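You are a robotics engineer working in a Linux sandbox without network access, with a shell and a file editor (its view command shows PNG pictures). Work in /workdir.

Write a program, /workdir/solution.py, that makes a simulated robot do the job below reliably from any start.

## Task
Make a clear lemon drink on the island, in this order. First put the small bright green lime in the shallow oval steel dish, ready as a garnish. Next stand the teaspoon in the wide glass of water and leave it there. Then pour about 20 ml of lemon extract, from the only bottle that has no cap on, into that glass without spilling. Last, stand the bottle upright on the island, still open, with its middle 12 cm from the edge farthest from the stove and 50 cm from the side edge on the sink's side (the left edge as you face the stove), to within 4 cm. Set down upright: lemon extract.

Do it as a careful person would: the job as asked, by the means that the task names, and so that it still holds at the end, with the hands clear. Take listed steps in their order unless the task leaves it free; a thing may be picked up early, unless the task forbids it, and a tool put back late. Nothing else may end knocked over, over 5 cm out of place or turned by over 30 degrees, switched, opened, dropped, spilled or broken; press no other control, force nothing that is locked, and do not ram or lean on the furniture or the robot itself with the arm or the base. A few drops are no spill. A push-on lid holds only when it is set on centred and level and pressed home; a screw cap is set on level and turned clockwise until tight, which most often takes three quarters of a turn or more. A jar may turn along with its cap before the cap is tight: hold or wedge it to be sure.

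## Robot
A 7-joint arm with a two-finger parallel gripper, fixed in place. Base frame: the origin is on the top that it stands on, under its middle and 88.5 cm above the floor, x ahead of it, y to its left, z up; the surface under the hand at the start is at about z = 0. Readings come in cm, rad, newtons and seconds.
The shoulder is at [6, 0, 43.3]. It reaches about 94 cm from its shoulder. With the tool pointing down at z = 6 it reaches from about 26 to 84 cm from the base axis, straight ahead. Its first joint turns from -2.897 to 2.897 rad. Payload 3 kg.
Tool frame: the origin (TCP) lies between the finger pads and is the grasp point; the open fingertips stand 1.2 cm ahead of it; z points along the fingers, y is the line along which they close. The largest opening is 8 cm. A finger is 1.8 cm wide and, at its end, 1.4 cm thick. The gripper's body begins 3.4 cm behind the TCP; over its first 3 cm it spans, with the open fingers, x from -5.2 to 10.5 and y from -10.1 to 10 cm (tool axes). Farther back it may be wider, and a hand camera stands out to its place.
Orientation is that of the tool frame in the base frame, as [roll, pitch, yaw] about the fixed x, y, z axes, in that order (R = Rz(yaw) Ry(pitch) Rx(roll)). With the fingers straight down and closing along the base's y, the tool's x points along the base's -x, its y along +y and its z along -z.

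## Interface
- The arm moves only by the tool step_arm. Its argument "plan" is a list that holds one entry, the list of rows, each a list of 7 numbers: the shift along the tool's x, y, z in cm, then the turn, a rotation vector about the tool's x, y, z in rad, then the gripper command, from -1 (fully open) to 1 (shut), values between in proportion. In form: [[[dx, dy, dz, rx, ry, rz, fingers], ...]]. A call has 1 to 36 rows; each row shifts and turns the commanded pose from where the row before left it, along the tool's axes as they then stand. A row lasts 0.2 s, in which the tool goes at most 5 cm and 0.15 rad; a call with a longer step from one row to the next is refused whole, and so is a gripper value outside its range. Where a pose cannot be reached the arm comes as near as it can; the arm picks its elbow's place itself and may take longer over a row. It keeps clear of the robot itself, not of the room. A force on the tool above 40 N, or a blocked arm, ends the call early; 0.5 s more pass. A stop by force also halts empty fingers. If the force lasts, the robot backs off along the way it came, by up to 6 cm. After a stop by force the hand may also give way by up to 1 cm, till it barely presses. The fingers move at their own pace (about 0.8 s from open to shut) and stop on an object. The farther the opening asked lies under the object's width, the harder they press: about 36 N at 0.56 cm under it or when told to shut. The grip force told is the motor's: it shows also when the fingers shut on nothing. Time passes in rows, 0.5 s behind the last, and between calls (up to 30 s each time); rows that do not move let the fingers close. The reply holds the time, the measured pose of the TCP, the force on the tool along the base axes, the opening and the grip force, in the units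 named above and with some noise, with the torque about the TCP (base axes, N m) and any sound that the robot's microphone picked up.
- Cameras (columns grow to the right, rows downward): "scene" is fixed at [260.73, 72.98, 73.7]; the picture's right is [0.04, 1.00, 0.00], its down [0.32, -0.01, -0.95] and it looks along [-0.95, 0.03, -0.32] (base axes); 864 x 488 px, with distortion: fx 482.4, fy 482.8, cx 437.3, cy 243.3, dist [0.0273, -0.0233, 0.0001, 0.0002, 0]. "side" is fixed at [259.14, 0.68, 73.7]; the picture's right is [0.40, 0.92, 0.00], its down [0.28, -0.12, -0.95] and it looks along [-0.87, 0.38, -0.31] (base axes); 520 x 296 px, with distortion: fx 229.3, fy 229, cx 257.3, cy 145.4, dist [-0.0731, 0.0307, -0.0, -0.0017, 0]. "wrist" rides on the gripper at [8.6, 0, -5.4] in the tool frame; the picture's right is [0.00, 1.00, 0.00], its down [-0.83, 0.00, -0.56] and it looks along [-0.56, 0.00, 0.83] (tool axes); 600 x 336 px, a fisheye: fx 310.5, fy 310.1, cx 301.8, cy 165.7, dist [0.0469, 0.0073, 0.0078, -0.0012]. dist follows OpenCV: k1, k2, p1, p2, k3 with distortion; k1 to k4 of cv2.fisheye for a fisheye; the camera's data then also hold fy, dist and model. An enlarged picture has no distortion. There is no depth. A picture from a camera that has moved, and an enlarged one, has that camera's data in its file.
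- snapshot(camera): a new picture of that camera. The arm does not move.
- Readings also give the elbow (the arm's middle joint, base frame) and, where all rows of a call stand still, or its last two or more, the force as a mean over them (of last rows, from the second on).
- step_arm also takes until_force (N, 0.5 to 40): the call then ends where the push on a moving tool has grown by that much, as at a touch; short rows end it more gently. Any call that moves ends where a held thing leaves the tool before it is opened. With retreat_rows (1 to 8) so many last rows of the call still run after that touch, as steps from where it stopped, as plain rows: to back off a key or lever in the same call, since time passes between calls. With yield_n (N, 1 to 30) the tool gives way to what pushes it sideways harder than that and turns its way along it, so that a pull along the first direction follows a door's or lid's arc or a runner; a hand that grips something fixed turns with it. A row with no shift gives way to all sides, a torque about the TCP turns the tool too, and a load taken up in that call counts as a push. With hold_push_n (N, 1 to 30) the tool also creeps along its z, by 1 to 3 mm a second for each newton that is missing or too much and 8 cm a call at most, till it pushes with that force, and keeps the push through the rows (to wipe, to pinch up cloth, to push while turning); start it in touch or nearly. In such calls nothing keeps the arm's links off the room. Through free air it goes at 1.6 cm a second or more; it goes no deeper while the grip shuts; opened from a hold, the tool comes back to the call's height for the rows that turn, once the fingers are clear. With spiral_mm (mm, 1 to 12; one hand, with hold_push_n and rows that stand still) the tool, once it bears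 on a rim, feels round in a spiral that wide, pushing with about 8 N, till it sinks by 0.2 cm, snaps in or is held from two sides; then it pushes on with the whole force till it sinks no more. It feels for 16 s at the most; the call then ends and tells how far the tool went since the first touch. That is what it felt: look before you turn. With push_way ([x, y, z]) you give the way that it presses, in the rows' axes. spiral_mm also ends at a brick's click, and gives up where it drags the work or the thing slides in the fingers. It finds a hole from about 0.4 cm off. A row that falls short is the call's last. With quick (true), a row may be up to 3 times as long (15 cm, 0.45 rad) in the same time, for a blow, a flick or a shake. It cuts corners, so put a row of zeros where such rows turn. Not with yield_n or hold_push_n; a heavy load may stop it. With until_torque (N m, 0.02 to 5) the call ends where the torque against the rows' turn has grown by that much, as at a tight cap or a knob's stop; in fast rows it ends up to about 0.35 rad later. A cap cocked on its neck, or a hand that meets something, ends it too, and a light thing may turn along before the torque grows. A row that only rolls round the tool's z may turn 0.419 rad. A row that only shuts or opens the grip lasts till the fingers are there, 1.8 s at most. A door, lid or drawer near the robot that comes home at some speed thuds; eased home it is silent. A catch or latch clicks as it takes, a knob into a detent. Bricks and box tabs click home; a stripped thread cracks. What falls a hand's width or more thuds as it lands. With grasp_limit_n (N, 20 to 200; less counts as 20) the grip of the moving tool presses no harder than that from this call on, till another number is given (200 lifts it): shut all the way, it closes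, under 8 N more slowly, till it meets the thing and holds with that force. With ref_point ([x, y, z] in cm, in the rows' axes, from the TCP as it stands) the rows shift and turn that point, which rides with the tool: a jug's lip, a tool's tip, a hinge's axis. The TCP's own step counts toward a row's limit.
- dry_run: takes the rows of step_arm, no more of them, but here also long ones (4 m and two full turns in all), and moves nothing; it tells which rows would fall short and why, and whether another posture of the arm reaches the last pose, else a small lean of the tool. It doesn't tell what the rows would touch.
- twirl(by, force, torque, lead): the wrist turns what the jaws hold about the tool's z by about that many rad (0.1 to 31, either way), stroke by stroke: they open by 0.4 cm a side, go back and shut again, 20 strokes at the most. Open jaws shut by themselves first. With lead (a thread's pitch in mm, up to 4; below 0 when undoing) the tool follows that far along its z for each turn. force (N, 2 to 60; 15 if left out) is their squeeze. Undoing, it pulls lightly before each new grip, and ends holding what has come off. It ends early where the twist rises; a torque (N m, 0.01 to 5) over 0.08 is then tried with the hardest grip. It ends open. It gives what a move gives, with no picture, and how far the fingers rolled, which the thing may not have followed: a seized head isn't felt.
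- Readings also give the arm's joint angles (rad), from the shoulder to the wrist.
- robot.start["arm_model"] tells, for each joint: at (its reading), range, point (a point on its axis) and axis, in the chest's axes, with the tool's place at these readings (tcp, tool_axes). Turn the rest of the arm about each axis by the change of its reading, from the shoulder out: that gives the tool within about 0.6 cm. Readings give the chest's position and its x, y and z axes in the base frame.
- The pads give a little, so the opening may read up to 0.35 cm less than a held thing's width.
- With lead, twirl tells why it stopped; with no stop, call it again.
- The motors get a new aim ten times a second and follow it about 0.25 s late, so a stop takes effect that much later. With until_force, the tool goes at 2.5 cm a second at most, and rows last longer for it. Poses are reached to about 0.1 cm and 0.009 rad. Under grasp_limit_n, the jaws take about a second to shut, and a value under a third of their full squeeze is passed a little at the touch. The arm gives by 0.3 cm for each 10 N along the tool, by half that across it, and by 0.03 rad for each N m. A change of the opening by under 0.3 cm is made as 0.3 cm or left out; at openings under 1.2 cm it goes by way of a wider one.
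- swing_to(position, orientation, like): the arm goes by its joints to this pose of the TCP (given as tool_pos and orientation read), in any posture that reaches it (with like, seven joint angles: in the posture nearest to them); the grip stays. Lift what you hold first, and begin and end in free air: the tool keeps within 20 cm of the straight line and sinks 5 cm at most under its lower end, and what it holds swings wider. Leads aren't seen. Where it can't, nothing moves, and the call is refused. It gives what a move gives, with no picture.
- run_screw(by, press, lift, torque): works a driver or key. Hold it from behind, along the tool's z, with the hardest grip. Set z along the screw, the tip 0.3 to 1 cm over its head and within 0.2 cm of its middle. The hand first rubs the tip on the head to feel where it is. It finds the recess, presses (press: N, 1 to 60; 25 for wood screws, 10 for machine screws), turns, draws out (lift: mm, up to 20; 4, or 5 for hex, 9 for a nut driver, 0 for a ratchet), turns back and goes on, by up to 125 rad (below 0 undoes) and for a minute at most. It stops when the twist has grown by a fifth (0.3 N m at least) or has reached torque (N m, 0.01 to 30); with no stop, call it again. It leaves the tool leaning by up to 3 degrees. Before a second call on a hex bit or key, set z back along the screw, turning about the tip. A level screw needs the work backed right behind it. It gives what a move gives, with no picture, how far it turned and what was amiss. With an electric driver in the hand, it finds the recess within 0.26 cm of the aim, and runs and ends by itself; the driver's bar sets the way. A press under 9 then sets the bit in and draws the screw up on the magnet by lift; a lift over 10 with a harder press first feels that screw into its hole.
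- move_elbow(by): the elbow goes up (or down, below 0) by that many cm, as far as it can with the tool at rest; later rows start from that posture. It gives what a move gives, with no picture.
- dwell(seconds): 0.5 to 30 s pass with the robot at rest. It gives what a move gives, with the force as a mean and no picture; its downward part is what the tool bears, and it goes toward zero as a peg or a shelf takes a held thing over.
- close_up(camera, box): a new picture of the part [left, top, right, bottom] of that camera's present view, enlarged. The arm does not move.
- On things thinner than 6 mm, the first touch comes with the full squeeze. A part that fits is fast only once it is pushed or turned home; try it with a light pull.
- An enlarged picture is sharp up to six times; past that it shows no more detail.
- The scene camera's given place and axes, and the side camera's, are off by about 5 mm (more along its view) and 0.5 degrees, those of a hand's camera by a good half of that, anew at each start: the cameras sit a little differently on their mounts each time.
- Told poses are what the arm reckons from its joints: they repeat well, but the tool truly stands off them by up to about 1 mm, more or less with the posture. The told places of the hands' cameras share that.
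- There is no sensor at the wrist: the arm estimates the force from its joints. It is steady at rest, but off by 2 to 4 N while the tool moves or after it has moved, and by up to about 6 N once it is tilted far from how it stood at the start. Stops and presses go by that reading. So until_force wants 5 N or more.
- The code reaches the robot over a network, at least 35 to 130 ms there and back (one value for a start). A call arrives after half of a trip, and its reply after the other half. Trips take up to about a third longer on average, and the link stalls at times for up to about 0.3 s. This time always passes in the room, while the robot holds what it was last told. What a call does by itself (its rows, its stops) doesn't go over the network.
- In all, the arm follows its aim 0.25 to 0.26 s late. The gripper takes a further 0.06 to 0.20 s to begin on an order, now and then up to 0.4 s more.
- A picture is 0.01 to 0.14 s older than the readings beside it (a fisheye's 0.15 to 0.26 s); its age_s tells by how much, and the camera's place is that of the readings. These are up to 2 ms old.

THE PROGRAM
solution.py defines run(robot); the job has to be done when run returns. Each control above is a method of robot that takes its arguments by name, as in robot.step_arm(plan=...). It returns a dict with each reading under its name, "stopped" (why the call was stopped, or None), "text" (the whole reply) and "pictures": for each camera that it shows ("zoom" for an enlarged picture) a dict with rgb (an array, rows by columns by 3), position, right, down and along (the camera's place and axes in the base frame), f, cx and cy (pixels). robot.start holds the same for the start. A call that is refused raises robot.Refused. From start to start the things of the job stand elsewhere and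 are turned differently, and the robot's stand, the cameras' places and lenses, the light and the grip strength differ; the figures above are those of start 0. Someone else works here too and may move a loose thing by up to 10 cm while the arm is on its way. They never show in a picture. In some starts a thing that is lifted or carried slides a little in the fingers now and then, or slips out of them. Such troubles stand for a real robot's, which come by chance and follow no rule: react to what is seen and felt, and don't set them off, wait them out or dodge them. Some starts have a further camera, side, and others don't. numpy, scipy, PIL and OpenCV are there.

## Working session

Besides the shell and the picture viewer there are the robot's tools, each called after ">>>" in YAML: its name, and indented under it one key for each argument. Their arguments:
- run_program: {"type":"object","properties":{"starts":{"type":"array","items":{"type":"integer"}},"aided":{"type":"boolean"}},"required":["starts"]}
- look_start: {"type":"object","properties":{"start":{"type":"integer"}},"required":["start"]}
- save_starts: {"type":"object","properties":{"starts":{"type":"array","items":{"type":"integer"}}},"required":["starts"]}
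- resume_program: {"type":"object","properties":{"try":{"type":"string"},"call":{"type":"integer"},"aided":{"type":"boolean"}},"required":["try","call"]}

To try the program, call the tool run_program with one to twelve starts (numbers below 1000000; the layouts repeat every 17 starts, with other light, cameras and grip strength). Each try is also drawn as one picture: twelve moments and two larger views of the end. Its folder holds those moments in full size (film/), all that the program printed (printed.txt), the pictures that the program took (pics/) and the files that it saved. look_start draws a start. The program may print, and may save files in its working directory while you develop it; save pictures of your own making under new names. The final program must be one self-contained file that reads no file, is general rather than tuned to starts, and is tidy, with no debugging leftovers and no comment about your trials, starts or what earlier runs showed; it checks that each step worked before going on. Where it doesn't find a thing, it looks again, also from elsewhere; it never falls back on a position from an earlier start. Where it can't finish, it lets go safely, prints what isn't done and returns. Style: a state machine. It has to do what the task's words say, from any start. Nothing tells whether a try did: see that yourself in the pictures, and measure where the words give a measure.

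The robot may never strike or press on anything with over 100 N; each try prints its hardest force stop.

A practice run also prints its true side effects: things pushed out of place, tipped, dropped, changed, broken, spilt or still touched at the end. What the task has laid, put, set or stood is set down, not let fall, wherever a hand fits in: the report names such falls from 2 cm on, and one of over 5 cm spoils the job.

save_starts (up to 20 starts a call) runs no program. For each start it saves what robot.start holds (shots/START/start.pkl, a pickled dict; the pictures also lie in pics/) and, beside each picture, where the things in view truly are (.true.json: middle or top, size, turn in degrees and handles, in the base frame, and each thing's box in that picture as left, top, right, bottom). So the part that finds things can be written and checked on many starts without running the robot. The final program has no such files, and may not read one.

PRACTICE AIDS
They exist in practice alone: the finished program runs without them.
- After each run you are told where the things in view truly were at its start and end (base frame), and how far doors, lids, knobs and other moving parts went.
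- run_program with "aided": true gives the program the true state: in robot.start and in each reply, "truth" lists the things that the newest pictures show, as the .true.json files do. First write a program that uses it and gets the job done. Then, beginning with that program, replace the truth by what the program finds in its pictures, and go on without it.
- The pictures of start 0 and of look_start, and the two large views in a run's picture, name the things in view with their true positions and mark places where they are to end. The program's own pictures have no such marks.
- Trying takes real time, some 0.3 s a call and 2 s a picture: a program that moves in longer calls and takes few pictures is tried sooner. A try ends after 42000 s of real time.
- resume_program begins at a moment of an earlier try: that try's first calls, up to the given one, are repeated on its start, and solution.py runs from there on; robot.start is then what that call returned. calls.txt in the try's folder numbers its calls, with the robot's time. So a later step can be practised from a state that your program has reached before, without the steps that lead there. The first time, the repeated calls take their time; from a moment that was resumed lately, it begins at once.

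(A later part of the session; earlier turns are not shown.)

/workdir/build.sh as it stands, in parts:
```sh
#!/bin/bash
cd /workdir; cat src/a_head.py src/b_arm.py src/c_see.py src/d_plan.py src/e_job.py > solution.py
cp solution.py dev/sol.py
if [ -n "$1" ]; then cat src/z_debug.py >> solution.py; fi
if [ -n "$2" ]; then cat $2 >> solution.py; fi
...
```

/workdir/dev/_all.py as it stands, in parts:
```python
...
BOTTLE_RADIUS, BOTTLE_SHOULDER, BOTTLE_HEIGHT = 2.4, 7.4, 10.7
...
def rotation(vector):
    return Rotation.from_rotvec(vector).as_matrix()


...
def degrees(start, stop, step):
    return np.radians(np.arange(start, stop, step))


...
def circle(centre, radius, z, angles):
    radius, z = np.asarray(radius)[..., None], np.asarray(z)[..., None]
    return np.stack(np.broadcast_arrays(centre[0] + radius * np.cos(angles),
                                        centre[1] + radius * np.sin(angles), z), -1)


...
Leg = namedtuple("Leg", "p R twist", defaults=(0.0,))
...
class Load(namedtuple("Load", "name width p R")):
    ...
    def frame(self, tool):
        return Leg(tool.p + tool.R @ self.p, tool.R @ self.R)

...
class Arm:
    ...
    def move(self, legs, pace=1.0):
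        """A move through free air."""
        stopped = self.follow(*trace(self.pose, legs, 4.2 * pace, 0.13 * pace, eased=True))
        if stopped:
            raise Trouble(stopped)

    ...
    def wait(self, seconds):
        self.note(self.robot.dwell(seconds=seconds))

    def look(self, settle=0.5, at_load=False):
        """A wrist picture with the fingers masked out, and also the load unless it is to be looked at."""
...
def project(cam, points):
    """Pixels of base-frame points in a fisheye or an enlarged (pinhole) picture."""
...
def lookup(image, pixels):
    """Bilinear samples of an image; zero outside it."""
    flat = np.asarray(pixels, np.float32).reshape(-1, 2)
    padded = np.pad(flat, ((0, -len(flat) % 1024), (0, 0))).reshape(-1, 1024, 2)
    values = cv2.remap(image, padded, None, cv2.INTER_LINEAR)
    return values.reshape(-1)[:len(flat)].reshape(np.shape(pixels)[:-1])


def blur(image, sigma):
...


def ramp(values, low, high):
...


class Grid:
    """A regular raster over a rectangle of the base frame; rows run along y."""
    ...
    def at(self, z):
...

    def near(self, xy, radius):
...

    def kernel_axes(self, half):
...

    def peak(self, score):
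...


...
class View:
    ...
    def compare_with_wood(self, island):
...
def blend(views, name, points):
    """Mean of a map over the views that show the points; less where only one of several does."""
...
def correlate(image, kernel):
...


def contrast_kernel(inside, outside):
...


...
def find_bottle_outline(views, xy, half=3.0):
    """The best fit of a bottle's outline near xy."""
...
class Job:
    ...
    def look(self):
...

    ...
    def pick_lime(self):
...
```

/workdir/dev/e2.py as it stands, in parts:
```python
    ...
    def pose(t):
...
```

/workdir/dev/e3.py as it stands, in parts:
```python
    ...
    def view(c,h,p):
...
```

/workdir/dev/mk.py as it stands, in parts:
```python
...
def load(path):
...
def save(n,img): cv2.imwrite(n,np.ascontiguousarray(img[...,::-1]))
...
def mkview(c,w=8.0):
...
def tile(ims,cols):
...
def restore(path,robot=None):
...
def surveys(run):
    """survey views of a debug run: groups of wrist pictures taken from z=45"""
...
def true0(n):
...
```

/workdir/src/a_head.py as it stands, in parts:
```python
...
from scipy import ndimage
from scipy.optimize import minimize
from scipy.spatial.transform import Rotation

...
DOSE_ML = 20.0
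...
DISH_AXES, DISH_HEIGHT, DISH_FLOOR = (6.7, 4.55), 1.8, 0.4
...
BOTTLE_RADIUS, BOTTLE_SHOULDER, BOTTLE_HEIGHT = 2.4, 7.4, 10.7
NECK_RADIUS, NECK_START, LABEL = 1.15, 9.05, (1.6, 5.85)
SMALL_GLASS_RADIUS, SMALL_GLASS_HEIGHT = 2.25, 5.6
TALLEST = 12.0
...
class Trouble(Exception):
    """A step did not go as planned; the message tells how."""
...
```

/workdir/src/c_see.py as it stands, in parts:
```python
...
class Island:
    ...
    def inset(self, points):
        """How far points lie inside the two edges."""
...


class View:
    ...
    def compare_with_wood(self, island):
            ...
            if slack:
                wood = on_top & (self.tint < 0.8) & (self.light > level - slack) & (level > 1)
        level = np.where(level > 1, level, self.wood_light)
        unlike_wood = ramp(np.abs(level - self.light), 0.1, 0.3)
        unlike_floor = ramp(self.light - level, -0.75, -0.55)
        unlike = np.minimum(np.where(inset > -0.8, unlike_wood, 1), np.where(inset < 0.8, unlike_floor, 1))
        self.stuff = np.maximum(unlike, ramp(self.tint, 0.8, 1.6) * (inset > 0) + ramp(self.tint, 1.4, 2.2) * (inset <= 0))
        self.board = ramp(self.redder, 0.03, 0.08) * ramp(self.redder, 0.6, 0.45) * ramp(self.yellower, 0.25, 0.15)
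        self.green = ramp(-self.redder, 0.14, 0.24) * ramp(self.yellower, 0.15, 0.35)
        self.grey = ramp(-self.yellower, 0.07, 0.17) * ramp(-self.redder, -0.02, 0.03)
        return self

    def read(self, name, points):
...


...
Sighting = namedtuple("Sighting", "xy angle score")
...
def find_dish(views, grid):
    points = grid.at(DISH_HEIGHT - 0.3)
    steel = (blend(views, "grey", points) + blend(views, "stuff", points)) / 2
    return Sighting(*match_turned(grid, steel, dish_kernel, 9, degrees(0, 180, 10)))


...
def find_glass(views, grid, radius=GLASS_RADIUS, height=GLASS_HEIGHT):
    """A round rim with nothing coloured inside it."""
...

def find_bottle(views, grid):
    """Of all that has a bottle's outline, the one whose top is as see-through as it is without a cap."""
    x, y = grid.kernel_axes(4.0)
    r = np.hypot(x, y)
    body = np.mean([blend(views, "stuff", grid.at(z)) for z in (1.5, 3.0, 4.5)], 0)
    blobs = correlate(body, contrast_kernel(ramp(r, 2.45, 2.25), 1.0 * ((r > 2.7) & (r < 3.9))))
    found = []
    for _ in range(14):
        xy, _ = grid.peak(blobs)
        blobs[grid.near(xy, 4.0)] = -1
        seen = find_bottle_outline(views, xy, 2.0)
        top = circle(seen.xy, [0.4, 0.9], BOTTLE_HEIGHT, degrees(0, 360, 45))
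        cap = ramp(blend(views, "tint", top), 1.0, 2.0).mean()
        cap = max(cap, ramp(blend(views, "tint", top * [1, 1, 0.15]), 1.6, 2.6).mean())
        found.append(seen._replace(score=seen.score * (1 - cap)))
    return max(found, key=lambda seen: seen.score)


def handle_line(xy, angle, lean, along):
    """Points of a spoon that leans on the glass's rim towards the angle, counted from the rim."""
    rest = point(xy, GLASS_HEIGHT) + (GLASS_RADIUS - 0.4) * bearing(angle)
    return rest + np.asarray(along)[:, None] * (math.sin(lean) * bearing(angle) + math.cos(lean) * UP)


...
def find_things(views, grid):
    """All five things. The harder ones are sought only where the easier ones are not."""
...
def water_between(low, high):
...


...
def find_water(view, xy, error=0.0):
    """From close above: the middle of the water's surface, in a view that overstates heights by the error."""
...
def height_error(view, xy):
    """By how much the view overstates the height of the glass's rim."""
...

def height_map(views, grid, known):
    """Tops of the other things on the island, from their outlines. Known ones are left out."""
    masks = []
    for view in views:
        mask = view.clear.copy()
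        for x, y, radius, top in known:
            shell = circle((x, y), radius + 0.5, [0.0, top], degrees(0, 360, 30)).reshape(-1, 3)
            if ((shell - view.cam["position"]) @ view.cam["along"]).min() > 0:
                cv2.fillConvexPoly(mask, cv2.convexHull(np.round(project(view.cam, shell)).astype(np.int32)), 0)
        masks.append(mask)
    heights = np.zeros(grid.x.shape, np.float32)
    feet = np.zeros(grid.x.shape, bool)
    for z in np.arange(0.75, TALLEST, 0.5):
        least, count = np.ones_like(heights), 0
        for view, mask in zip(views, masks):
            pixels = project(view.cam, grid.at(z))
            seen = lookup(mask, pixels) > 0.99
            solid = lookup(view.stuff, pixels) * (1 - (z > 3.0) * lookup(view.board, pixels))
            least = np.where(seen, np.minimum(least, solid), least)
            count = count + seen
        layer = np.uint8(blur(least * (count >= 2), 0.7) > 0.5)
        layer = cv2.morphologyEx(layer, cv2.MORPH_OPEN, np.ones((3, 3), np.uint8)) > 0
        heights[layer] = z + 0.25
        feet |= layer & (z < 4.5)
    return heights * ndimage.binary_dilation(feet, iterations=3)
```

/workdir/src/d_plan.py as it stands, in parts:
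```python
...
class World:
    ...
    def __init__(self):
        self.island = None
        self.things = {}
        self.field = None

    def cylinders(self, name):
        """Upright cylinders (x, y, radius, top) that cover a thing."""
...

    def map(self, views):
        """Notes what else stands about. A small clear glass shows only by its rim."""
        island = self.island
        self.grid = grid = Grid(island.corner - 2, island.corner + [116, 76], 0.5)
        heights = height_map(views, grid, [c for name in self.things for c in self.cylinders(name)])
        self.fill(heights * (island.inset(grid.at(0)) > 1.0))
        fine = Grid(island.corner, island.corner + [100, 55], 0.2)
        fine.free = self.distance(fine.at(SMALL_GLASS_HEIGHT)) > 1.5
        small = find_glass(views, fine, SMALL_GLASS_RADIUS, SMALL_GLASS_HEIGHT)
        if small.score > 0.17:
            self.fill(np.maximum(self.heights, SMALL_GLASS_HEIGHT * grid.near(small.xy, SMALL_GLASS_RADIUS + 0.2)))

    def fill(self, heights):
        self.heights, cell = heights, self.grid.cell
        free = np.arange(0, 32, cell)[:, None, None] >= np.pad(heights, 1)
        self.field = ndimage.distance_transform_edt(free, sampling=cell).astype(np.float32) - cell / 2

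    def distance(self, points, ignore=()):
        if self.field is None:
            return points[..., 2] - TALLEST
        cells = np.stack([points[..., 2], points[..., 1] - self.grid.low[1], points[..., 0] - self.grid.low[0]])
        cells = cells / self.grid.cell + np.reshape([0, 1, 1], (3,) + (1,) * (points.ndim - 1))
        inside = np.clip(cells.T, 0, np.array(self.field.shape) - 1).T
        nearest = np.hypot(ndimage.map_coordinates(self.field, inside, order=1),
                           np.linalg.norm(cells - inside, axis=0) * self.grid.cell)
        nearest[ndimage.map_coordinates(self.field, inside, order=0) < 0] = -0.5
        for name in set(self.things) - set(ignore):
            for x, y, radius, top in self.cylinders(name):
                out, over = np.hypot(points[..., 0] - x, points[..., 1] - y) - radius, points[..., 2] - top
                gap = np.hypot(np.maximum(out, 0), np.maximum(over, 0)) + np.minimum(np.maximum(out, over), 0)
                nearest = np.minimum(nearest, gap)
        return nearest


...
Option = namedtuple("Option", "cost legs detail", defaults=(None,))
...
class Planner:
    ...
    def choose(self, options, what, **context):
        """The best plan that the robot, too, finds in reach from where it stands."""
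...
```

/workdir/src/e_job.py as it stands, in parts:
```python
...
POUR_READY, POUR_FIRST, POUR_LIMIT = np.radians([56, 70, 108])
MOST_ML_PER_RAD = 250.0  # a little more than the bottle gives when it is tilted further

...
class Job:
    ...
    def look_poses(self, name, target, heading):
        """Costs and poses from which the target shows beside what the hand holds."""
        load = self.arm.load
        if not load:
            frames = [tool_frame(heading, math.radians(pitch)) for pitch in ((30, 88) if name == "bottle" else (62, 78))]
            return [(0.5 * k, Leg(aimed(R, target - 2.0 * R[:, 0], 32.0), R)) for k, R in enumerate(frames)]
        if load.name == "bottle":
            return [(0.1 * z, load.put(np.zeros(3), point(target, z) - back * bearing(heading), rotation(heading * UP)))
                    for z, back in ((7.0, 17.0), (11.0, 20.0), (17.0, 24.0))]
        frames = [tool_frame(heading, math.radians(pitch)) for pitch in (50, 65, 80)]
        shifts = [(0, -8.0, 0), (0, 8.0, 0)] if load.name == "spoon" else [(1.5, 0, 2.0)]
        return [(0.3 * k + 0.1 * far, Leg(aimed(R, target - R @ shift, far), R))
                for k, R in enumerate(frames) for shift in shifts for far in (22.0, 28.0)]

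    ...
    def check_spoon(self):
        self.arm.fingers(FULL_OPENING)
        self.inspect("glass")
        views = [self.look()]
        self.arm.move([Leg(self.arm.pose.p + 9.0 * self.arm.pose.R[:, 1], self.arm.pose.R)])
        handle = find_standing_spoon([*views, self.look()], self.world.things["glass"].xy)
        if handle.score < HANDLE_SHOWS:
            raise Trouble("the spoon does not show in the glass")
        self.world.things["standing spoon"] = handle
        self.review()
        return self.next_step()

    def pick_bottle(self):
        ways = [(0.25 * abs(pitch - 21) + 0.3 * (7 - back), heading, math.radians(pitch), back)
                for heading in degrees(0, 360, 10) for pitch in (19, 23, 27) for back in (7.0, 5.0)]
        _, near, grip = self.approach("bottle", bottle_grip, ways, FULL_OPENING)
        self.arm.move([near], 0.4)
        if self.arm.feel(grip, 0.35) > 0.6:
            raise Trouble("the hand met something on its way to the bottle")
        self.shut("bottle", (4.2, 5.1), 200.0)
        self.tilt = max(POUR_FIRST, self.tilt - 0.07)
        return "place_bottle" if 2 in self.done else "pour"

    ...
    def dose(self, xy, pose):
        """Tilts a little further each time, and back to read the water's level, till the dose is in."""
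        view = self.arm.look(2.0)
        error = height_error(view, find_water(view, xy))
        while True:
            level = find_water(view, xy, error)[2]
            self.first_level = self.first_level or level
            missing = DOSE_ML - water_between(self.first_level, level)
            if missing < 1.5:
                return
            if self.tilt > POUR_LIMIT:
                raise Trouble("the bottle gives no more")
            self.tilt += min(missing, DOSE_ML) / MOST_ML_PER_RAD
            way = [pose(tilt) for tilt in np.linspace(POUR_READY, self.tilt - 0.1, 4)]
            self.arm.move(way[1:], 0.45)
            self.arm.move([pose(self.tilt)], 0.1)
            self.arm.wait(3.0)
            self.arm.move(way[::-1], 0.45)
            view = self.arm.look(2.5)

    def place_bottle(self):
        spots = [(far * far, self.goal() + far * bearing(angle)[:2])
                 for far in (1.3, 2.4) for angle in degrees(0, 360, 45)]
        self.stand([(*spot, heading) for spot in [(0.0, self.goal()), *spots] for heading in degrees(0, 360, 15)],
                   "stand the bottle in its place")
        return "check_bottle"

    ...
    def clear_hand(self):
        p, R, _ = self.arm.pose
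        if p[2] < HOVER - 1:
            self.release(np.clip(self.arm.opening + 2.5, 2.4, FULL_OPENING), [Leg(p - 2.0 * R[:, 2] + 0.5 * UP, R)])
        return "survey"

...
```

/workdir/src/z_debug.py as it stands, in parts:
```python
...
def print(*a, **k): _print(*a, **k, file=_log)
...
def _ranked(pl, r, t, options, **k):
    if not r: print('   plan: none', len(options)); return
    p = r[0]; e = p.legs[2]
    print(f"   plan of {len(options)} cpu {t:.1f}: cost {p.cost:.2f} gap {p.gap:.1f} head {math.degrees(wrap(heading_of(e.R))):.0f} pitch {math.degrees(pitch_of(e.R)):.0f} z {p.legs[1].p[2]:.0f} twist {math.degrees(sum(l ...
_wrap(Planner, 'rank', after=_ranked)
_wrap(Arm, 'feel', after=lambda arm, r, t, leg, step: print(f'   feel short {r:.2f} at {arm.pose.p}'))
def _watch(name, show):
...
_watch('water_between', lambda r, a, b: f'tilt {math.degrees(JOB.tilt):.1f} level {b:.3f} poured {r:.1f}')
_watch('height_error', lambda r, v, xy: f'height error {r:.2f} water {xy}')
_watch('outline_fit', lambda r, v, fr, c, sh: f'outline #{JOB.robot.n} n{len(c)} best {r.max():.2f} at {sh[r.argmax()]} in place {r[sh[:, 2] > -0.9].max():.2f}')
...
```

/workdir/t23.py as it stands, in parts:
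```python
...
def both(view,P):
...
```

View /workdir/v/m.png

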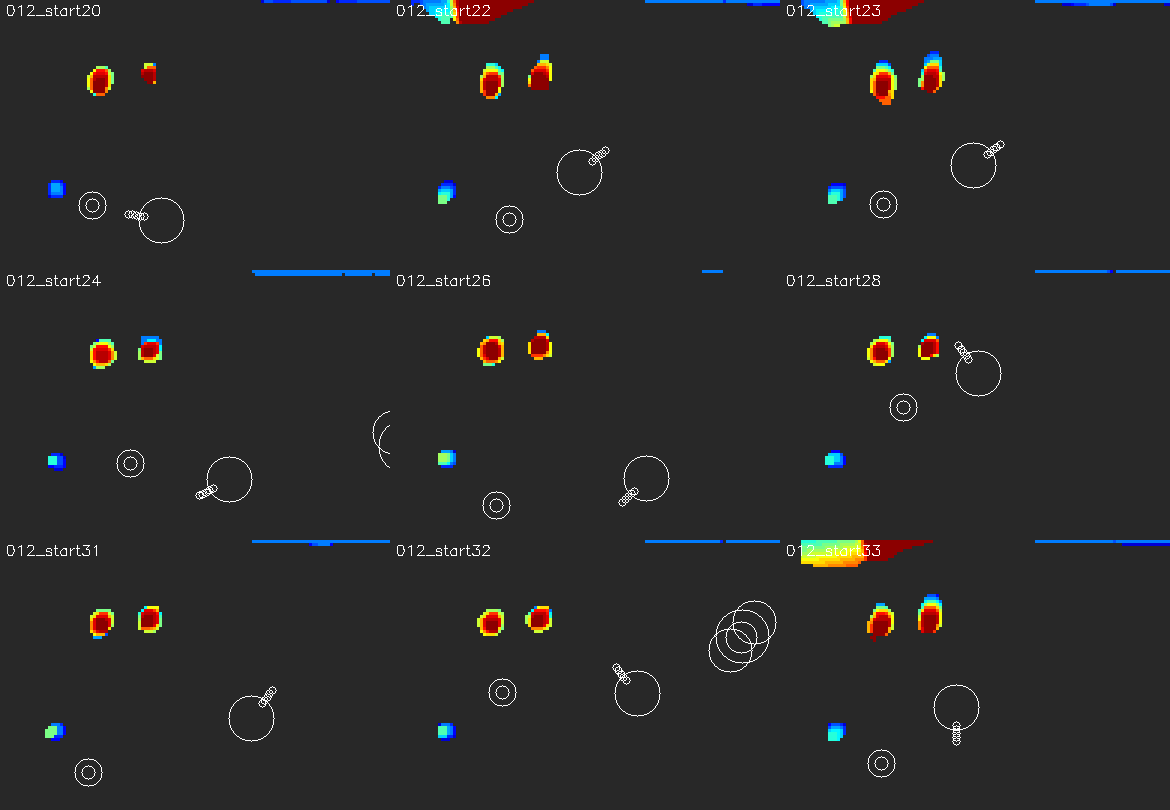

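```bash
cd /workdir && cut -c1-170 runs/012_start22/log.txt | sed -n '/== pick_lime/,/== pick_spoon/p'; cat > t31.py <<'E'
import sys; sys.path.insert(0,'dev')
from mk import *
for run in sorted(glob.glob('runs/01[12]_start*')):
    n=int(run.split('start')[1]); T=true0(n)
    j=restore(sorted(glob.glob(f'{run}/state_*pick_lime.pkl'))[0]); w=j.world
    views=[mkview(load(p)).compare_with_wood(w.island) for p in surveys(run)[0]]
    grid = Grid(w.island.corner, w.island.corner + [112, 62], 0.2)
    for name in ("lime","dish","glass"): grid.free &= ~grid.near(w.things[name].xy, 5.0)
    x, y = grid.kernel_axes(4.0); r = np.hypot(x, y)
    body = np.mean([blend(views, "stuff", grid.at(z)) for z in (1.5, 3.0, 4.5)], 0)
    blobs = correlate(body, contrast_kernel(ramp(r, 2.45, 2.25), 1.0 * ((r > 2.7) & (r < 3.9))))
    out=[]
    for _ in range(14):
        xy, b = grid.peak(blobs); blobs[grid.near(xy, 4.0)] = -1
        seen = find_bottle_outline(views, xy, 2.0)
        rel=seen.xy-w.island.corner
        out.append(f'({rel[0]:.1f},{rel[1]:.1f}){seen.score:.2f}')
    print(n,' '.join(sorted(out,key=lambda s:-float(s.split(')')[1]))[:8]))
E
python3 t31.py
```

```text
== pick_lime call 37 t=39.0
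   plan of 64 cpu 0.2: cost 2.83 gap 1.7 head 150 pitch 45 z 9 twist 0 legs 3 detail [150.  45.]
   sight #42 lime [ 17.72 -16.6 ] a-15 s0.92 err [0.12 0.  ] -6 shift 0.38
   sight #45 lime [ 17.6  -16.48] a-15 s0.93 err [0.   0.12] -6 shift 0.17
   feel short 0.15 at [ 17.72 -16.56   2.88]
   gripped 4.75 [-1.94  0.    2.12]
== place_lime call 49 t=66.8
   plan of 1512 cpu 1.7: cost 10.66 gap 0.8 head 0 pitch 50 z 15 twist -135 legs 3 detail 0.0
      [held #53 t=76.4 lime off (own axes) [ 0.03  0.14 -0.03] tilt 5 vs 5 open 4.68]
   sight #53 dish [ 80.72 -40.36] a40 s0.79 err [0.12 0.04] -2 shift 0.27
   plan of 3780 cpu 0.4: cost 6.12 gap 1.5 head 2 pitch 46 z 7 twist 2 legs 3 detail None
   feel short 0.05 at [ 79.74 -39.87   5.73]
   feel short 0.85 at [ 79.83 -39.89   3.32]
== check_lime call 59 t=87.4
   plan of 168 cpu 0.1: cost 1.26 gap 6.2 head 30 pitch 62 z 24 twist 28 legs 3 detail 30.0
      [TRUTH t=93.3 lime: [72.8, -40.6, 14.1] -> [80.0, -39.8, 2.7] yaw -145.0 tilt 0]
   sight #64 dish [ 80.12 -39.64] a40 s0.59 err [-0.48  0.76] -1 shift 0.94
   sight #66 lime [ 79.76 -39.88] a30 s0.93 err [-0.24 -0.08] -5 shift 1.86
== pick_spoon call 66 t=94.9
1 (22.7,30.2)0.69 (14.8,29.3)0.63 (96.0,29.5)0.59 (13.1,5.3)0.56 (6.0,11.3)0.34 (80.2,44.5)0.24 (61.6,16.8)0.23 (91.3,59.4)0.21
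12 (22.9,29.6)0.67 (14.9,28.7)0.62 (96.0,29.4)0.62 (20.1,13.5)0.51 (88.6,58.0)0.24 (75.5,22.8)0.23 (6.9,11.2)0.22 (91.6,58.9)0.18
13 (22.8,29.9)0.67 (14.7,29.1)0.66 (96.0,29.6)0.57 (20.1,3.4)0.45 (6.5,11.1)0.30 (110.7,32.7)0.20 (110.7,32.6)0.20 (90.8,59.0)0.19
2 (96.2,29.3)0.65 (22.6,29.6)0.64 (14.7,28.8)0.60 (13.7,15.8)0.46 (7.2,11.6)0.22 (88.6,58.0)0.21 (79.6,43.4)0.19 (111.6,31.8)0.19
4 (22.6,29.9)0.69 (14.6,29.1)0.67 (95.8,29.6)0.57 (13.9,19.7)0.52 (6.1,11.3)0.31 (90.7,58.7)0.20 (80.3,44.8)0.18 (64.2,29.9)0.16
8 (23.1,29.6)0.70 (15.1,28.9)0.66 (12.2,19.7)0.56 (96.0,29.1)0.55 (7.1,11.4)0.27 (80.4,43.9)0.23 (91.0,58.4)0.20 (60.1,36.2)0.17
20 (22.6,30.1)0.71 (14.5,29.3)0.66 (95.6,29.7)0.51 (13.4,8.7)0.50 (6.2,11.5)0.35 (90.8,59.1)0.21 (80.0,44.4)0.21 (88.2,60.1)0.19
22 (22.7,29.9)0.67 (96.5,29.3)0.66 (14.7,29.0)0.60 (17.8,6.4)0.46 (6.6,11.3)0.21 (54.2,19.5)0.20 (79.6,43.4)0.20 (89.0,58.5)0.19
23 (23.0,29.8)0.70 (96.4,29.2)0.66 (14.9,29.0)0.64 (15.3,8.9)0.48 (58.1,24.0)0.30 (79.8,43.4)0.23 (6.9,11.3)0.22 (89.0,58.1)0.19
24 (14.8,28.7)0.69 (22.9,29.5)0.69 (19.7,10.8)0.53 (95.4,29.3)0.46 (62.8,16.8)0.32 (59.7,27.0)0.30 (7.0,11.6)0.28 (88.8,58.6)0.22
26 (22.9,30.2)0.64 (14.9,29.5)0.63 (96.0,29.8)0.50 (15.9,3.8)0.41 (7.1,12.1)0.29 (55.7,23.9)0.26 (30.2,60.0)0.20 (91.5,59.6)0.19
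28 (22.7,29.9)0.71 (14.6,29.1)0.70 (95.8,29.5)0.55 (18.7,20.0)0.53 (7.2,11.8)0.28 (69.8,36.8)0.26 (79.8,43.8)0.21 (90.7,58.7)0.18
31 (22.7,29.7)0.73 (14.7,28.9)0.72 (95.8,29.3)0.57 (12.7,4.2)0.42 (7.0,11.5)0.29 (79.9,43.8)0.22 (64.7,24.3)0.21 (90.7,58.5)0.18
32 (22.8,29.8)0.71 (14.7,28.9)0.70 (96.0,29.4)0.63 (16.7,17.6)0.53 (7.2,11.5)0.27 (88.4,60.0)0.22 (90.5,58.6)0.20 (95.9,47.9)0.19
33 (22.8,30.0)0.70 (96.2,29.3)0.66 (14.8,29.1)0.62 (14.9,5.9)0.55 (79.6,43.6)0.22 (6.6,11.4)0.21 (86.0,15.0)0.21 (59.4,32.8)0.20
```

```bash
cd /workdir && cat > t32.py <<'E'
import sys; sys.path.insert(0,'dev')
from mk import *
H=lambda n:pickle.load(open(f'runs/011_start8/held_{n}_bottle.pkl','rb'))
ims=[]
for a,b in ((166,172),(172,178),(202,208)):
    A,B=H(a)['cam']['rgb'],H(b)['cam']['rgb']
    ims+=[B,np.uint8(np.clip(np.abs(blur(A,1.5)-blur(B,1.5))*5,0,255))]
save('v/m.png',tile(ims,2))
E
python3 t32.py
```

```text
(no output)
```

View /workdir/v/m.png

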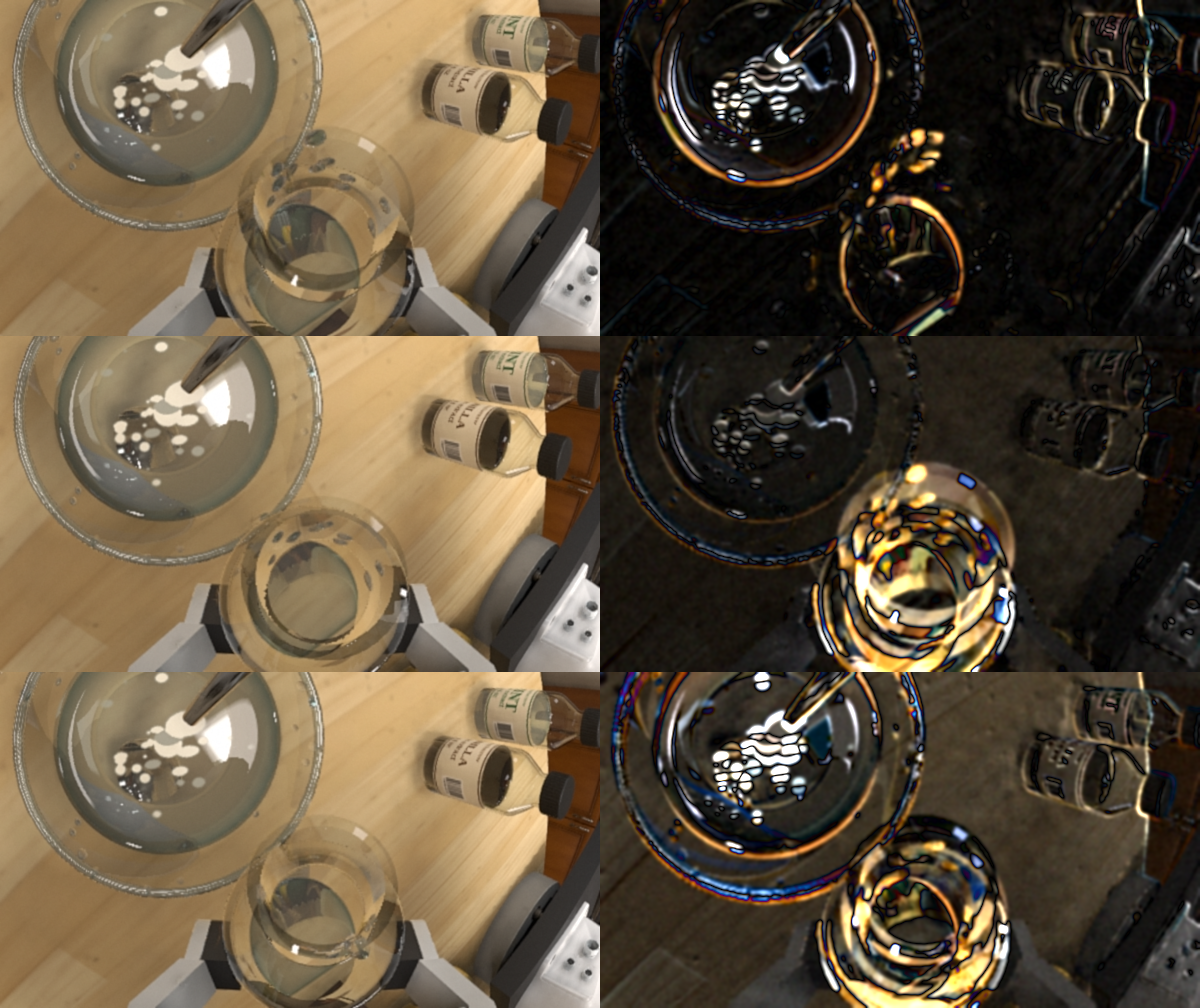

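```bash
cd /workdir && cat > t33.py <<'E'
import sys; sys.path.insert(0,'dev')
from mk import *
def sameness(a,b):
    grads=[np.array(np.gradient(blur(v.light,1.5)))*(1-v.clear) for v in (a,b)]
    grads=[g/(np.hypot(*g)+0.01) for g in grads]
    return (grads[0]*grads[1]).sum()/math.sqrt((grads[0]**2).sum()*(grads[1]**2).sum())
def sameness2(a,b,frame):
    m=np.zeros(a.light.shape,np.uint8)
    P=frame.p+circle((0,0),[1.15,2.4],[10.7,7.4],degrees(0,360,20)).reshape(-1,3)@frame.R.T
    cv2.fillConvexPoly(m,cv2.convexHull(np.round(project(a.cam,P)).astype(np.int32)),1)
    grads=[np.array(np.gradient(blur(v.light,1.5)))*m for v in (a,b)]
    grads=[g/(np.hypot(*g)+0.01) for g in grads]
    return (grads[0]*grads[1]).sum()/math.sqrt((grads[0]**2).sum()*(grads[1]**2).sum())
for d in sorted(glob.glob('runs/01[12]_start*')):
    j=restore(sorted(glob.glob(f'{d}/state_*_pour.pkl'))[-1]); j.arm.wait=lambda s:0; last=None; out=[]
    for f in sorted(glob.glob(d+'/held_*_bottle.pkl')):
        h=pickle.load(open(f,'rb'))
        if h['truth']['tilt']<30: continue
        j.arm.pose=Leg(*h['pose']); j.robot.snapshot=lambda camera:{'pictures':{'wrist':h['cam']}}
        v=j.arm.look()
        if last: out.append(f'{sameness(last,v):.2f}/{sameness2(last,v,j.arm.load.frame(j.arm.pose)):.2f}')
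        last=v
    print(d[5:],*out)
E
python3 t33.py
```

```text
011_start1 0.91/0.93 0.95/0.96 0.90/0.94 0.78/0.78 0.79/0.74 0.84/0.81
011_start12 0.93/0.97 0.57/0.45 0.93/0.93 0.83/0.79 0.83/0.81
011_start13 0.87/0.92 0.93/0.93 0.84/0.81 0.80/0.75 0.83/0.81
011_start2 0.92/0.93 0.92/0.94 0.94/0.95 0.86/0.84 0.79/0.77 0.84/0.81 0.87/0.86
011_start4 0.87/0.92 0.91/0.95 0.88/0.90 0.76/0.75 0.78/0.76 0.79/0.80
011_start8 0.61/0.55 0.95/0.97 0.94/0.97 0.86/0.84 0.82/0.76 0.39/0.15 0.93/0.95 0.94/0.96 0.92/0.93 0.89/0.85 0.41/0.19 0.86/0.87
012_start20 0.94/0.97 0.95/0.97 0.91/0.93 0.76/0.74 0.81/0.77 0.85/0.87
012_start22 0.83/0.87 0.85/0.88 0.79/0.81 0.72/0.71 0.76/0.77
012_start23 0.89/0.93 0.52/0.46 0.91/0.93 0.80/0.81 0.65/0.62 0.85/0.83 0.30/0.14
012_start24 0.88/0.94 0.94/0.95 0.88/0.93 0.83/0.83 0.76/0.73 0.81/0.83
012_start26 0.81/0.88 0.88/0.94 0.89/0.89 0.76/0.70 0.75/0.69 0.76/0.75
012_start28 0.90/0.94 0.90/0.95 0.86/0.89 0.78/0.77 0.82/0.84 0.85/0.87
012_start31 0.92/0.96 0.96/0.97 0.91/0.92 0.78/0.75 0.80/0.77
012_start32 0.95/0.98 0.95/0.98 0.86/0.85 0.77/0.72 0.81/0.80 0.88/0.85
012_start33 0.93/0.96 0.96/0.97 0.94/0.97 0.83/0.84 0.82/0.79 0.90/0.91 0.85/0.83
```

```bash
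cd /workdir && grep "held.*bottle\|poured" runs/012_start23/log.txt; cat > t34.py <<'E'
import sys; sys.path.insert(0,'dev')
from mk import *
def sway(before, after, tool, load):
    a=degrees(0,360,3)
    neck=circle((0,0),np.arange(0.8,1.4,0.02),BOTTLE_HEIGHT,a)@load.R.T+load.p
    def prof(view,turn,dz=0):
        P=tool.p+(neck+dz*load.R[:,2])@rotation([0,turn,0]).T@tool.R.T
        g=np.gradient(lookup(blur(view.light,1.2),project(view.cam,P)),axis=0)
        g=g/(np.abs(g)+0.01); return g/np.linalg.norm(g)
    ref=prof(before,0); T=degrees(-10,10.1,0.2); Z=np.arange(-0.8,0.11,0.1)
    S=np.array([[(ref*prof(after,t,z)).sum() for z in Z] for t in T]); i,k=np.unravel_index(S.argmax(),S.shape)
    return math.degrees(T[i]),Z[k],S.max(),math.degrees(T[S[:,-2].argmax()]),S[:,-2].max()
for d in sorted(glob.glob('runs/01[12]_start*')):
    j=restore(sorted(glob.glob(f'{d}/state_*_pour.pkl'))[-1]); j.arm.wait=lambda s:0; last=None; out=[]
    for f in sorted(glob.glob(d+'/held_*_bottle.pkl')):
        h=pickle.load(open(f,'rb'))
        if h['truth']['tilt']<30: continue
        j.arm.pose=Leg(*h['pose']); j.robot.snapshot=lambda camera:{'pictures':{'wrist':h['cam']}}
        v=j.arm.look()
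        if last:
            r=sway(last,v,j.arm.pose,j.arm.load)
            out.append('[%.1f %.1f %.2f | %.1f %.2f | true %d]'%(*r,h['truth']['tilt']-lt) if abs(r[0])>.1 or abs(r[3])>.1 else '%.2f'%r[2])
        last=v; lt=h['truth']['tilt']
    print(d[5:],*out)
E
python3 t34.py
```

```text
      [held #124 t=179.8 bottle off (own axes) [ 0.03 -0.04  0.05] tilt 0 vs 0 open 4.71]
   tilt 70.0 level 6.304 poured 0.0
   tilt 74.6 level 6.294 poured -0.4
   tilt 79.2 level 6.300 poured -0.1
   tilt 83.8 level 6.302 poured -0.1
   tilt 88.3 level 6.386 poured 3.1
   tilt 92.2 level 6.660 poured 13.3
   tilt 93.7 level 6.726 poured 15.8
      [held #175 t=309.1 bottle off (own axes) [ 0.57 -0.03 -0.03] tilt 56 vs 56 open 4.52]
   tilt 94.7 level 6.812 poured 19.1
011_start1 [-0.6 -0.3 0.21 | 1.8 0.17 | true 0] [-0.4 -0.0 0.73 | -0.4 0.73 | true 0] [-0.2 -0.0 0.72 | -0.2 0.72 | true 0] [-1.2 -0.4 0.22 | -0.8 0.13 | true 0] [-3.0 -0.8 0.17 | -4.8 0.14 | true 1] [-0.6 -0.4 0.30 | 0.2 0.23 | true -1]
011_start12 [-0.6 -0.0 0.73 | -0.6 0.73 | true 0] [-0.4 -0.0 0.65 | -0.4 0.65 | true 0] [-1.0 -0.3 0.39 | 0.6 0.16 | true 0] [-0.6 -0.0 0.71 | -0.6 0.71 | true 0] [1.0 -0.2 0.37 | 0.8 0.27 | true 0]
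011_start13 [-0.0 0.1 0.39 | -0.4 0.32 | true 0] 0.55 [0.4 -0.1 0.69 | 0.6 0.65 | true 0] [0.8 0.1 0.72 | 0.4 0.67 | true 0] [-0.6 0.1 0.74 | -0.8 0.71 | true 0]
011_start2 [-0.2 0.1 0.66 | -0.4 0.58 | true 0] [0.6 0.1 0.39 | 0.2 0.38 | true 0] [-0.4 -0.0 0.50 | -0.4 0.50 | true 0] [-0.4 -0.0 0.52 | -0.4 0.52 | true 0] [2.0 0.1 0.33 | 2.6 0.21 | true 0] [-1.2 -0.1 0.41 | -1.0 0.33 | true 0] 0.64
011_start4 [-0.6 -0.1 0.87 | -0.6 0.66 | true 0] [0.4 -0.0 0.82 | 0.4 0.82 | true 0] [-1.0 -0.1 0.26 | -0.8 0.19 | true 1] [-0.8 -0.3 0.25 | -4.8 0.18 | true -1] [-0.0 -0.2 0.28 | 0.6 0.20 | true 0] [-1.4 -0.4 0.24 | -4.4 0.14 | true 0]
011_start8 [-1.4 0.1 0.38 | -1.8 0.34 | true 0] [0.2 -0.1 0.34 | 0.4 0.28 | true 0] [-0.4 -0.4 0.19 | -4.8 0.09 | true 0] [-0.8 -0.1 0.46 | -0.6 0.42 | true 0] [0.2 -0.0 0.68 | 0.2 0.68 | true 0] [0.4 -0.1 0.24 | 0.4 0.22 | true -5] [0.2 -0.0 0.62 | 0.2 0.62 | true 0] [-0.6 -0.0 0.78 | -0.6 0.78 | true 0] [-1.0 -0.3 0.35 | -0.2 0.16 | true 0] [-0.0 0.1 0.22 | -0.2 0.20 | true 0] [0.4 -0.1 0.20 | -4.8 0.20 | true 4] [0.2 -0.0 0.68 | 0.2 0.68 | true 0]
012_start20 [-0.8 -0.0 0.90 | -0.8 0.90 | true 0] [0.2 -0.0 0.82 | 0.2 0.82 | true 0] [1.2 0.1 0.33 | 0.8 0.20 | true 0] [-0.4 -0.0 0.62 | -0.4 0.62 | true 0] [0.4 -0.0 0.56 | 0.4 0.56 | true 1] [-1.4 -0.2 0.22 | -0.8 0.13 | true -1]
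012_start22 [-0.8 -0.0 0.77 | -0.8 0.77 | true 0] [-0.4 -0.7 0.21 | -1.6 0.08 | true 0] [-1.6 -0.5 0.31 | 1.0 0.14 | true 0] 0.28 [1.0 0.1 0.30 | 0.6 0.26 | true 0]
012_start23 [-0.4 -0.0 0.87 | -0.4 0.87 | true 1] [-0.6 -0.0 0.61 | -0.6 0.61 | true -1] [0.4 -0.0 0.74 | 0.4 0.74 | true 0] [-0.4 0.1 0.35 | -0.8 0.30 | true 0] [-0.2 -0.1 0.35 | -0.2 0.34 | true 0] [-0.2 -0.2 0.36 | 0.4 0.33 | true 0] [-3.2 0.1 0.28 | -3.4 0.27 | true 0]
012_start24 0.82 [-0.2 0.1 0.56 | -0.6 0.41 | true 0] [-1.0 -0.1 0.59 | -0.6 0.56 | true 0] [0.6 -0.0 0.55 | 0.6 0.55 | true 0] [-0.2 -0.1 0.69 | 0.2 0.57 | true 0] [0.4 0.1 0.46 | -0.2 0.37 | true 0]
012_start26 [-9.0 -0.8 0.18 | -6.4 0.08 | true 1] [-0.4 -0.2 0.36 | 0.4 0.17 | true 0] [-2.2 -0.7 0.17 | -6.6 0.14 | true 0] [-2.4 -0.3 0.23 | 3.2 0.06 | true 0] [-5.6 0.1 0.16 | -6.2 0.13 | true 1] [0.8 -0.0 0.68 | 0.8 0.68 | true -1]
012_start28 [-0.8 -0.0 0.87 | -0.8 0.87 | true 1] [0.2 -0.0 0.87 | 0.2 0.87 | true 0] [-0.8 -0.0 0.77 | -0.8 0.77 | true 0] [0.2 -0.0 0.45 | 0.2 0.45 | true 0] [0.6 -0.0 0.63 | 0.6 0.63 | true 0] [-0.2 -0.0 0.39 | -0.2 0.39 | true 0]
012_start31 [-2.2 -0.8 0.29 | 1.2 0.16 | true 1] [-0.4 -0.1 0.41 | 0.2 0.39 | true 0] [0.4 -0.0 0.52 | 0.4 0.52 | true -1] [-0.4 0.1 0.29 | -0.6 0.22 | true 1] [-0.2 -0.0 0.74 | -0.2 0.74 | true 0]
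012_start32 [-0.2 -0.0 0.82 | -0.2 0.82 | true 0] [0.6 0.1 0.43 | 0.4 0.39 | true 0] [-1.0 -0.0 0.78 | -1.0 0.78 | true 0] [0.2 -0.0 0.67 | 0.2 0.67 | true 0] [0.2 -0.0 0.54 | 0.2 0.54 | true 0] 0.77
012_start33 [-0.4 -0.0 0.87 | -0.4 0.87 | true 0] [-0.0 0.1 0.36 | -0.2 0.32 | true 0] [-0.4 -0.0 0.84 | -0.4 0.84 | true 1] [1.0 -0.0 0.58 | 1.0 0.58 | true -1] [-0.6 -0.0 0.69 | -0.6 0.69 | true 0] 0.52 [-0.4 0.1 0.26 | -0.6 0.21 | true 0]
```

```bash
cd /workdir && sed -i 's/project(view.cam,P)/project(after.cam,P)/' t34.py && python3 t34.py
```

```text
011_start1 0.92 0.97 0.95 0.74 0.79 0.76
011_start12 0.96 [-0.6 -0.0 0.75 | -0.6 0.75 | true 0] 0.94 0.78 0.79
011_start13 0.93 0.89 0.74 0.80 0.81
011_start2 0.88 0.92 0.93 0.87 0.76 0.74 0.78
011_start4 0.91 0.93 0.90 0.83 0.81 0.78
011_start8 [-0.6 -0.0 0.79 | -0.6 0.79 | true 0] 0.95 0.97 0.81 0.78 [-0.2 -0.1 0.21 | -0.0 0.17 | true -5] 0.93 0.93 0.93 0.83 [-1.0 -0.3 0.21 | -2.4 0.21 | true 4] 0.88
012_start20 0.97 0.97 0.90 0.77 0.74 0.83
012_start22 0.85 0.87 0.83 0.74 0.79
012_start23 0.92 [-0.8 -0.1 0.40 | -0.4 0.33 | true -1] 0.93 0.76 0.66 0.77 [-3.6 0.1 0.29 | -4.0 0.27 | true 0]
012_start24 0.93 0.91 0.90 0.88 0.78 0.83
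012_start26 0.85 0.93 0.80 0.70 0.66 0.69
012_start28 0.92 0.94 0.89 0.81 0.84 0.85
012_start31 0.94 0.94 0.86 0.72 0.79
012_start32 0.98 0.97 0.87 0.74 0.81 0.86
012_start33 0.93 0.93 0.96 0.80 0.80 0.88 0.75
```

```bash
cd /workdir && python3 - <<'E'
f='src/c_see.py'; s=open(f).read()
def rep(a,b):
    global s
    assert s.count(a)==1,(a,s.count(a)); s=s.replace(a,b)
rep('''    points = grid.at(DISH_HEIGHT - 0.3)
    steel = (blend(views, "grey", points) + blend(views, "stuff", points)) / 2
''','''    """Grey steel, or the lime that covers it."""
    steel = np.maximum(*(blend(views, name, grid.at(DISH_HEIGHT - 0.3)) for name in ("grey", "green")))
''')
old=s[s.index('def find_bottle(views'):s.index('def handle_line')]
rep(old,'''def bottle_outlines(views, grid):
    """The fit of a bottle's outline to each thing of about a bottle's width."""
    r = np.hypot(*grid.kernel_axes(4.0))
    body = np.mean([blend(views, "stuff", grid.at(z)) for z in (1.5, 3.0, 4.5)], 0)
    blobs = correlate(body, contrast_kernel(ramp(r, 2.45, 2.25), 1.0 * ((r > 2.7) & (r < 3.9))))
    for _ in range(14):
        xy, _ = grid.peak(blobs)
        blobs[grid.near(xy, 4.0)] = -1
        yield find_bottle_outline(views, xy, 2.0)


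def find_bottle(views, grid):
    """Of all that has a bottle's outline, the one whose top is as see-through as it is without a cap."""
    found = []
    for seen in bottle_outlines(views, grid):
        top = circle(seen.xy, [0.4, 0.9], BOTTLE_HEIGHT, degrees(0, 360, 45))
        cap = ramp(blend(views, "tint", top), 1.0, 2.0).mean()
        cap = max(cap, ramp(blend(views, "tint", top * [1, 1, 0.15]), 1.6, 2.6).mean())
        found.append(seen._replace(score=seen.score * (1 - cap)))
    return max(found, key=lambda seen: seen.score)


def find_loose_cap(views, grid):
    r = np.hypot(*grid.kernel_axes(3.0))
    kernel = contrast_kernel(1.0 * (r < CAP_RADIUS - 0.2), 1.0 * ((r > CAP_RADIUS + 0.4) & (r < 2.9)))
    xy, score = grid.peak(correlate(blend(views, "black", grid.at(CAP_HEIGHT / 2)), kernel))
    return Sighting(xy, 0.0, score)


''')
rep('''        self.green = ramp(''','''        self.black = ramp(level - self.light, 0.7, 1.1)
        self.green = ramp(''')
rep('''def height_map(''','''def same_grip(before, after):
    """Whether the edges of the held thing, which the views mask out, lie alike in both."""
    slopes = [np.array(np.gradient(blur(view.light, 1.5))) * (1 - view.clear) for view in (before, after)]
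    a, b = (slope / (np.hypot(*slope) + 0.01) for slope in slopes)
    return np.sum(a * b) > 0.5 * np.linalg.norm(a) * np.linalg.norm(b)


def height_map(''')
open(f,'w').write(s)

f='src/a_head.py'; s=open(f).read()
rep('SMALL_GLASS_RADIUS,','CAP_RADIUS, CAP_HEIGHT = 1.45, 1.4\nSMALL_GLASS_RADIUS,')
rep('from scipy.optimize import minimize\n','')
open(f,'w').write(s)

f='src/d_plan.py'; s=open(f).read()
old=s[s.index('    def map(self'):s.index('    def distance(')]
rep(old,'''    def map(self, views):
        """Notes what else stands about: bottles, the cap and a small glass by their shapes, the rest by outline."""
        island = self.island
        self.grid = Grid(island.corner - 2, island.corner + [116, 76], 0.5)
        known = [cylinder for name in self.things for cylinder in self.cylinders(name)]
        fine = Grid(island.corner, island.corner + [100, 55], 0.2)
        for x, y, radius, _ in known:
            fine.free &= ~fine.near((x, y), radius + 1.0)
        others = [(*seen.xy, radius, top) for seen in bottle_outlines(views, fine) if seen.score > 0.4
                  for radius, top in ((BOTTLE_RADIUS, BOTTLE_SHOULDER + 1.0), (CAP_RADIUS, BOTTLE_HEIGHT + 0.5))]
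        cap = find_loose_cap(views, fine)
        if cap.score > 0.7:
            others.append((*cap.xy, CAP_RADIUS, CAP_HEIGHT))
        self.heights = height_map(views, self.grid, known + others) * (island.inset(self.grid.at(0)) > 1.0)
        self.add(others)
        fine.free = self.distance(fine.at(SMALL_GLASS_HEIGHT)) > 1.5
        small = find_glass(views, fine, SMALL_GLASS_RADIUS, SMALL_GLASS_HEIGHT)
        if small.score > 0.17:
            self.add([(*small.xy, SMALL_GLASS_RADIUS, SMALL_GLASS_HEIGHT)])

    def add(self, cylinders):
        cell = self.grid.cell
        for x, y, radius, top in cylinders:
            self.heights = np.maximum(self.heights, top * self.grid.near((x, y), radius + 0.3))
        free = np.arange(0, 32, cell)[:, None, None] >= np.pad(self.heights, 1)
        self.field = ndimage.distance_transform_edt(free, sampling=cell).astype(np.float32) - cell / 2

''')
rep('''        self.field = None
''','''        self.grid = self.heights = self.field = None
''')
open(f,'w').write(s)

f='src/e_job.py'; s=open(f).read()
rep('''        self.arm.move([Leg(self.arm.pose.p + 9.0 * self.arm.pose.R[:, 1], self.arm.pose.R)])
''','''        p, R, _ = self.arm.pose
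        sidesteps = [Option(0.0, [Leg(p + shift * R[:, 1], R)]) for shift in (-9.0, 9.0)]
        self.arm.move(self.planner.choose(sidesteps, "look at the spoon").legs)
''')
rep('[(1.5, 0, 2.0)]','[(4.0, 0, 2.0)]')
rep('self.tilt - 0.07)','self.tilt - SWAY)')
rep('''MOST_ML_PER_RAD = ''','''SWAY = 0.08  # how far the bottle may turn in the fingers when it slides
MOST_ML_PER_RAD = ''')
old=s[s.index('        view = self.arm.look(2.0)'):s.index('    def place_bottle')]
rep(old,'''        view = self.arm.look(2.0)
        error = height_error(view, find_water(view, xy))
        missing = math.inf
        while True:
            level = find_water(view, xy, error)[2]
            self.first_level = self.first_level or level
            before, missing = missing, DOSE_ML - water_between(self.first_level, level)
            if missing < 1.5:
                return
            if self.tilt > POUR_LIMIT:
                raise Trouble("the bottle gives no more")
            nothing_came = before - missing < 0.7
            self.tilt += min(missing + 2.0 * nothing_came, DOSE_ML) / MOST_ML_PER_RAD
            way = [pose(tilt) for tilt in np.linspace(POUR_READY, self.tilt - 0.1, 4)]
            self.arm.move(way[1:], 0.45)
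            self.arm.move([pose(self.tilt)], 0.1)
            self.arm.wait(3.0)
            self.arm.move(way[::-1], 0.45)
            earlier, view = view, self.arm.look(2.5)
            if not same_grip(earlier, view):
                self.tilt = max(POUR_FIRST, self.tilt - SWAY)

''')
open(f,'w').write(s)

f='src/z_debug.py'; s=open(f).read()
rep("p = r[0]; e = p.legs[2]\n","p = r[0]\n    if len(p.legs) < 3: return\n    e = p.legs[2]\n")
rep("_watch('height_error'","_watch('same_grip', lambda r, a, b: '' if r else 'SWAYED poured')\n_watch('height_error'")
open(f,'w').write(s)
E
./build.sh debug; cat > t35.py <<'E'
import sys; sys.path.insert(0,'dev')
from mk import *
ims=[]
for run in sys.argv[1:]:
    j=restore(sorted(glob.glob(f'runs/{run}/state_*pick_lime.pkl'))[0]); w=j.world
    views=[mkview(load(p)).compare_with_wood(w.island) for p in surveys('runs/'+run)[0]]
    t=time.time()
    w.things=find_things(views,Grid(w.island.corner, w.island.corner + [112, 62], 0.2)); w.map(views)
    fine = Grid(w.island.corner, w.island.corner + [100, 55], 0.2)
    cap=find_loose_cap(views,fine); fine.free&=~fine.near(cap.xy,4); c2=find_loose_cap(views,fine)
    print(run,'%.1fs'%(time.time()-t),'cap',cap.xy-w.island.corner,'%.2f'%cap.score,'next',c2.xy-w.island.corner,'%.2f'%c2.score,'dish %.2f'%w.things['dish'].score)
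    h=w.heights[:120,:215]; im=cv2.applyColorMap(np.uint8(h*21),cv2.COLORMAP_JET)[...,::-1].copy(); im[h==0]=40
    im=cv2.resize(im,None,fx=2,fy=2,interpolation=cv2.INTER_NEAREST)
    for n in w.things:
        for x,y,r,t in w.cylinders(n): cv2.circle(im,tuple(int(v) for v in (np.array([x,y])-w.grid.low)*4),int(r*4),(255,255,255),1)
    im=im[::-1].copy(); cv2.putText(im,run,(5,15),0,.5,(255,255,255)); ims.append(im)
save('v/m.png',tile(ims,3))
E
python3 t35.py 012_start2{0,2,3,4,6,8} 012_start3{1,2,3}
```

```text
012_start20 7.3s cap [ 7.2 11. ] 0.60 next [96.  29.2] 0.57 dish 0.89
012_start22 7.6s cap [51.  43.4] 0.58 next [47.  43.6] 0.51 dish 0.92
012_start23 7.4s cap [51.2 43.4] 0.57 next [47.2 43.6] 0.50 dish 0.92
012_start24 7.8s cap [ 7.4 10.8] 0.70 next [96.  28.8] 0.60 dish 0.91
012_start26 7.5s cap [ 7.4 11.2] 0.74 next [41.8 44.2] 0.48 dish 0.87
012_start28 8.0s cap [ 7.2 11. ] 0.67 next [96.2 28.8] 0.52 dish 0.94
012_start31 8.0s cap [ 7.2 10.8] 0.66 next [51.2 43.4] 0.53 dish 0.94
012_start32 9.9s cap [ 7.4 10.8] 0.65 next [51.2 43.4] 0.51 dish 0.93
012_start33 7.7s cap [51.  43.4] 0.54 next [47.  43.6] 0.52 dish 0.93
```

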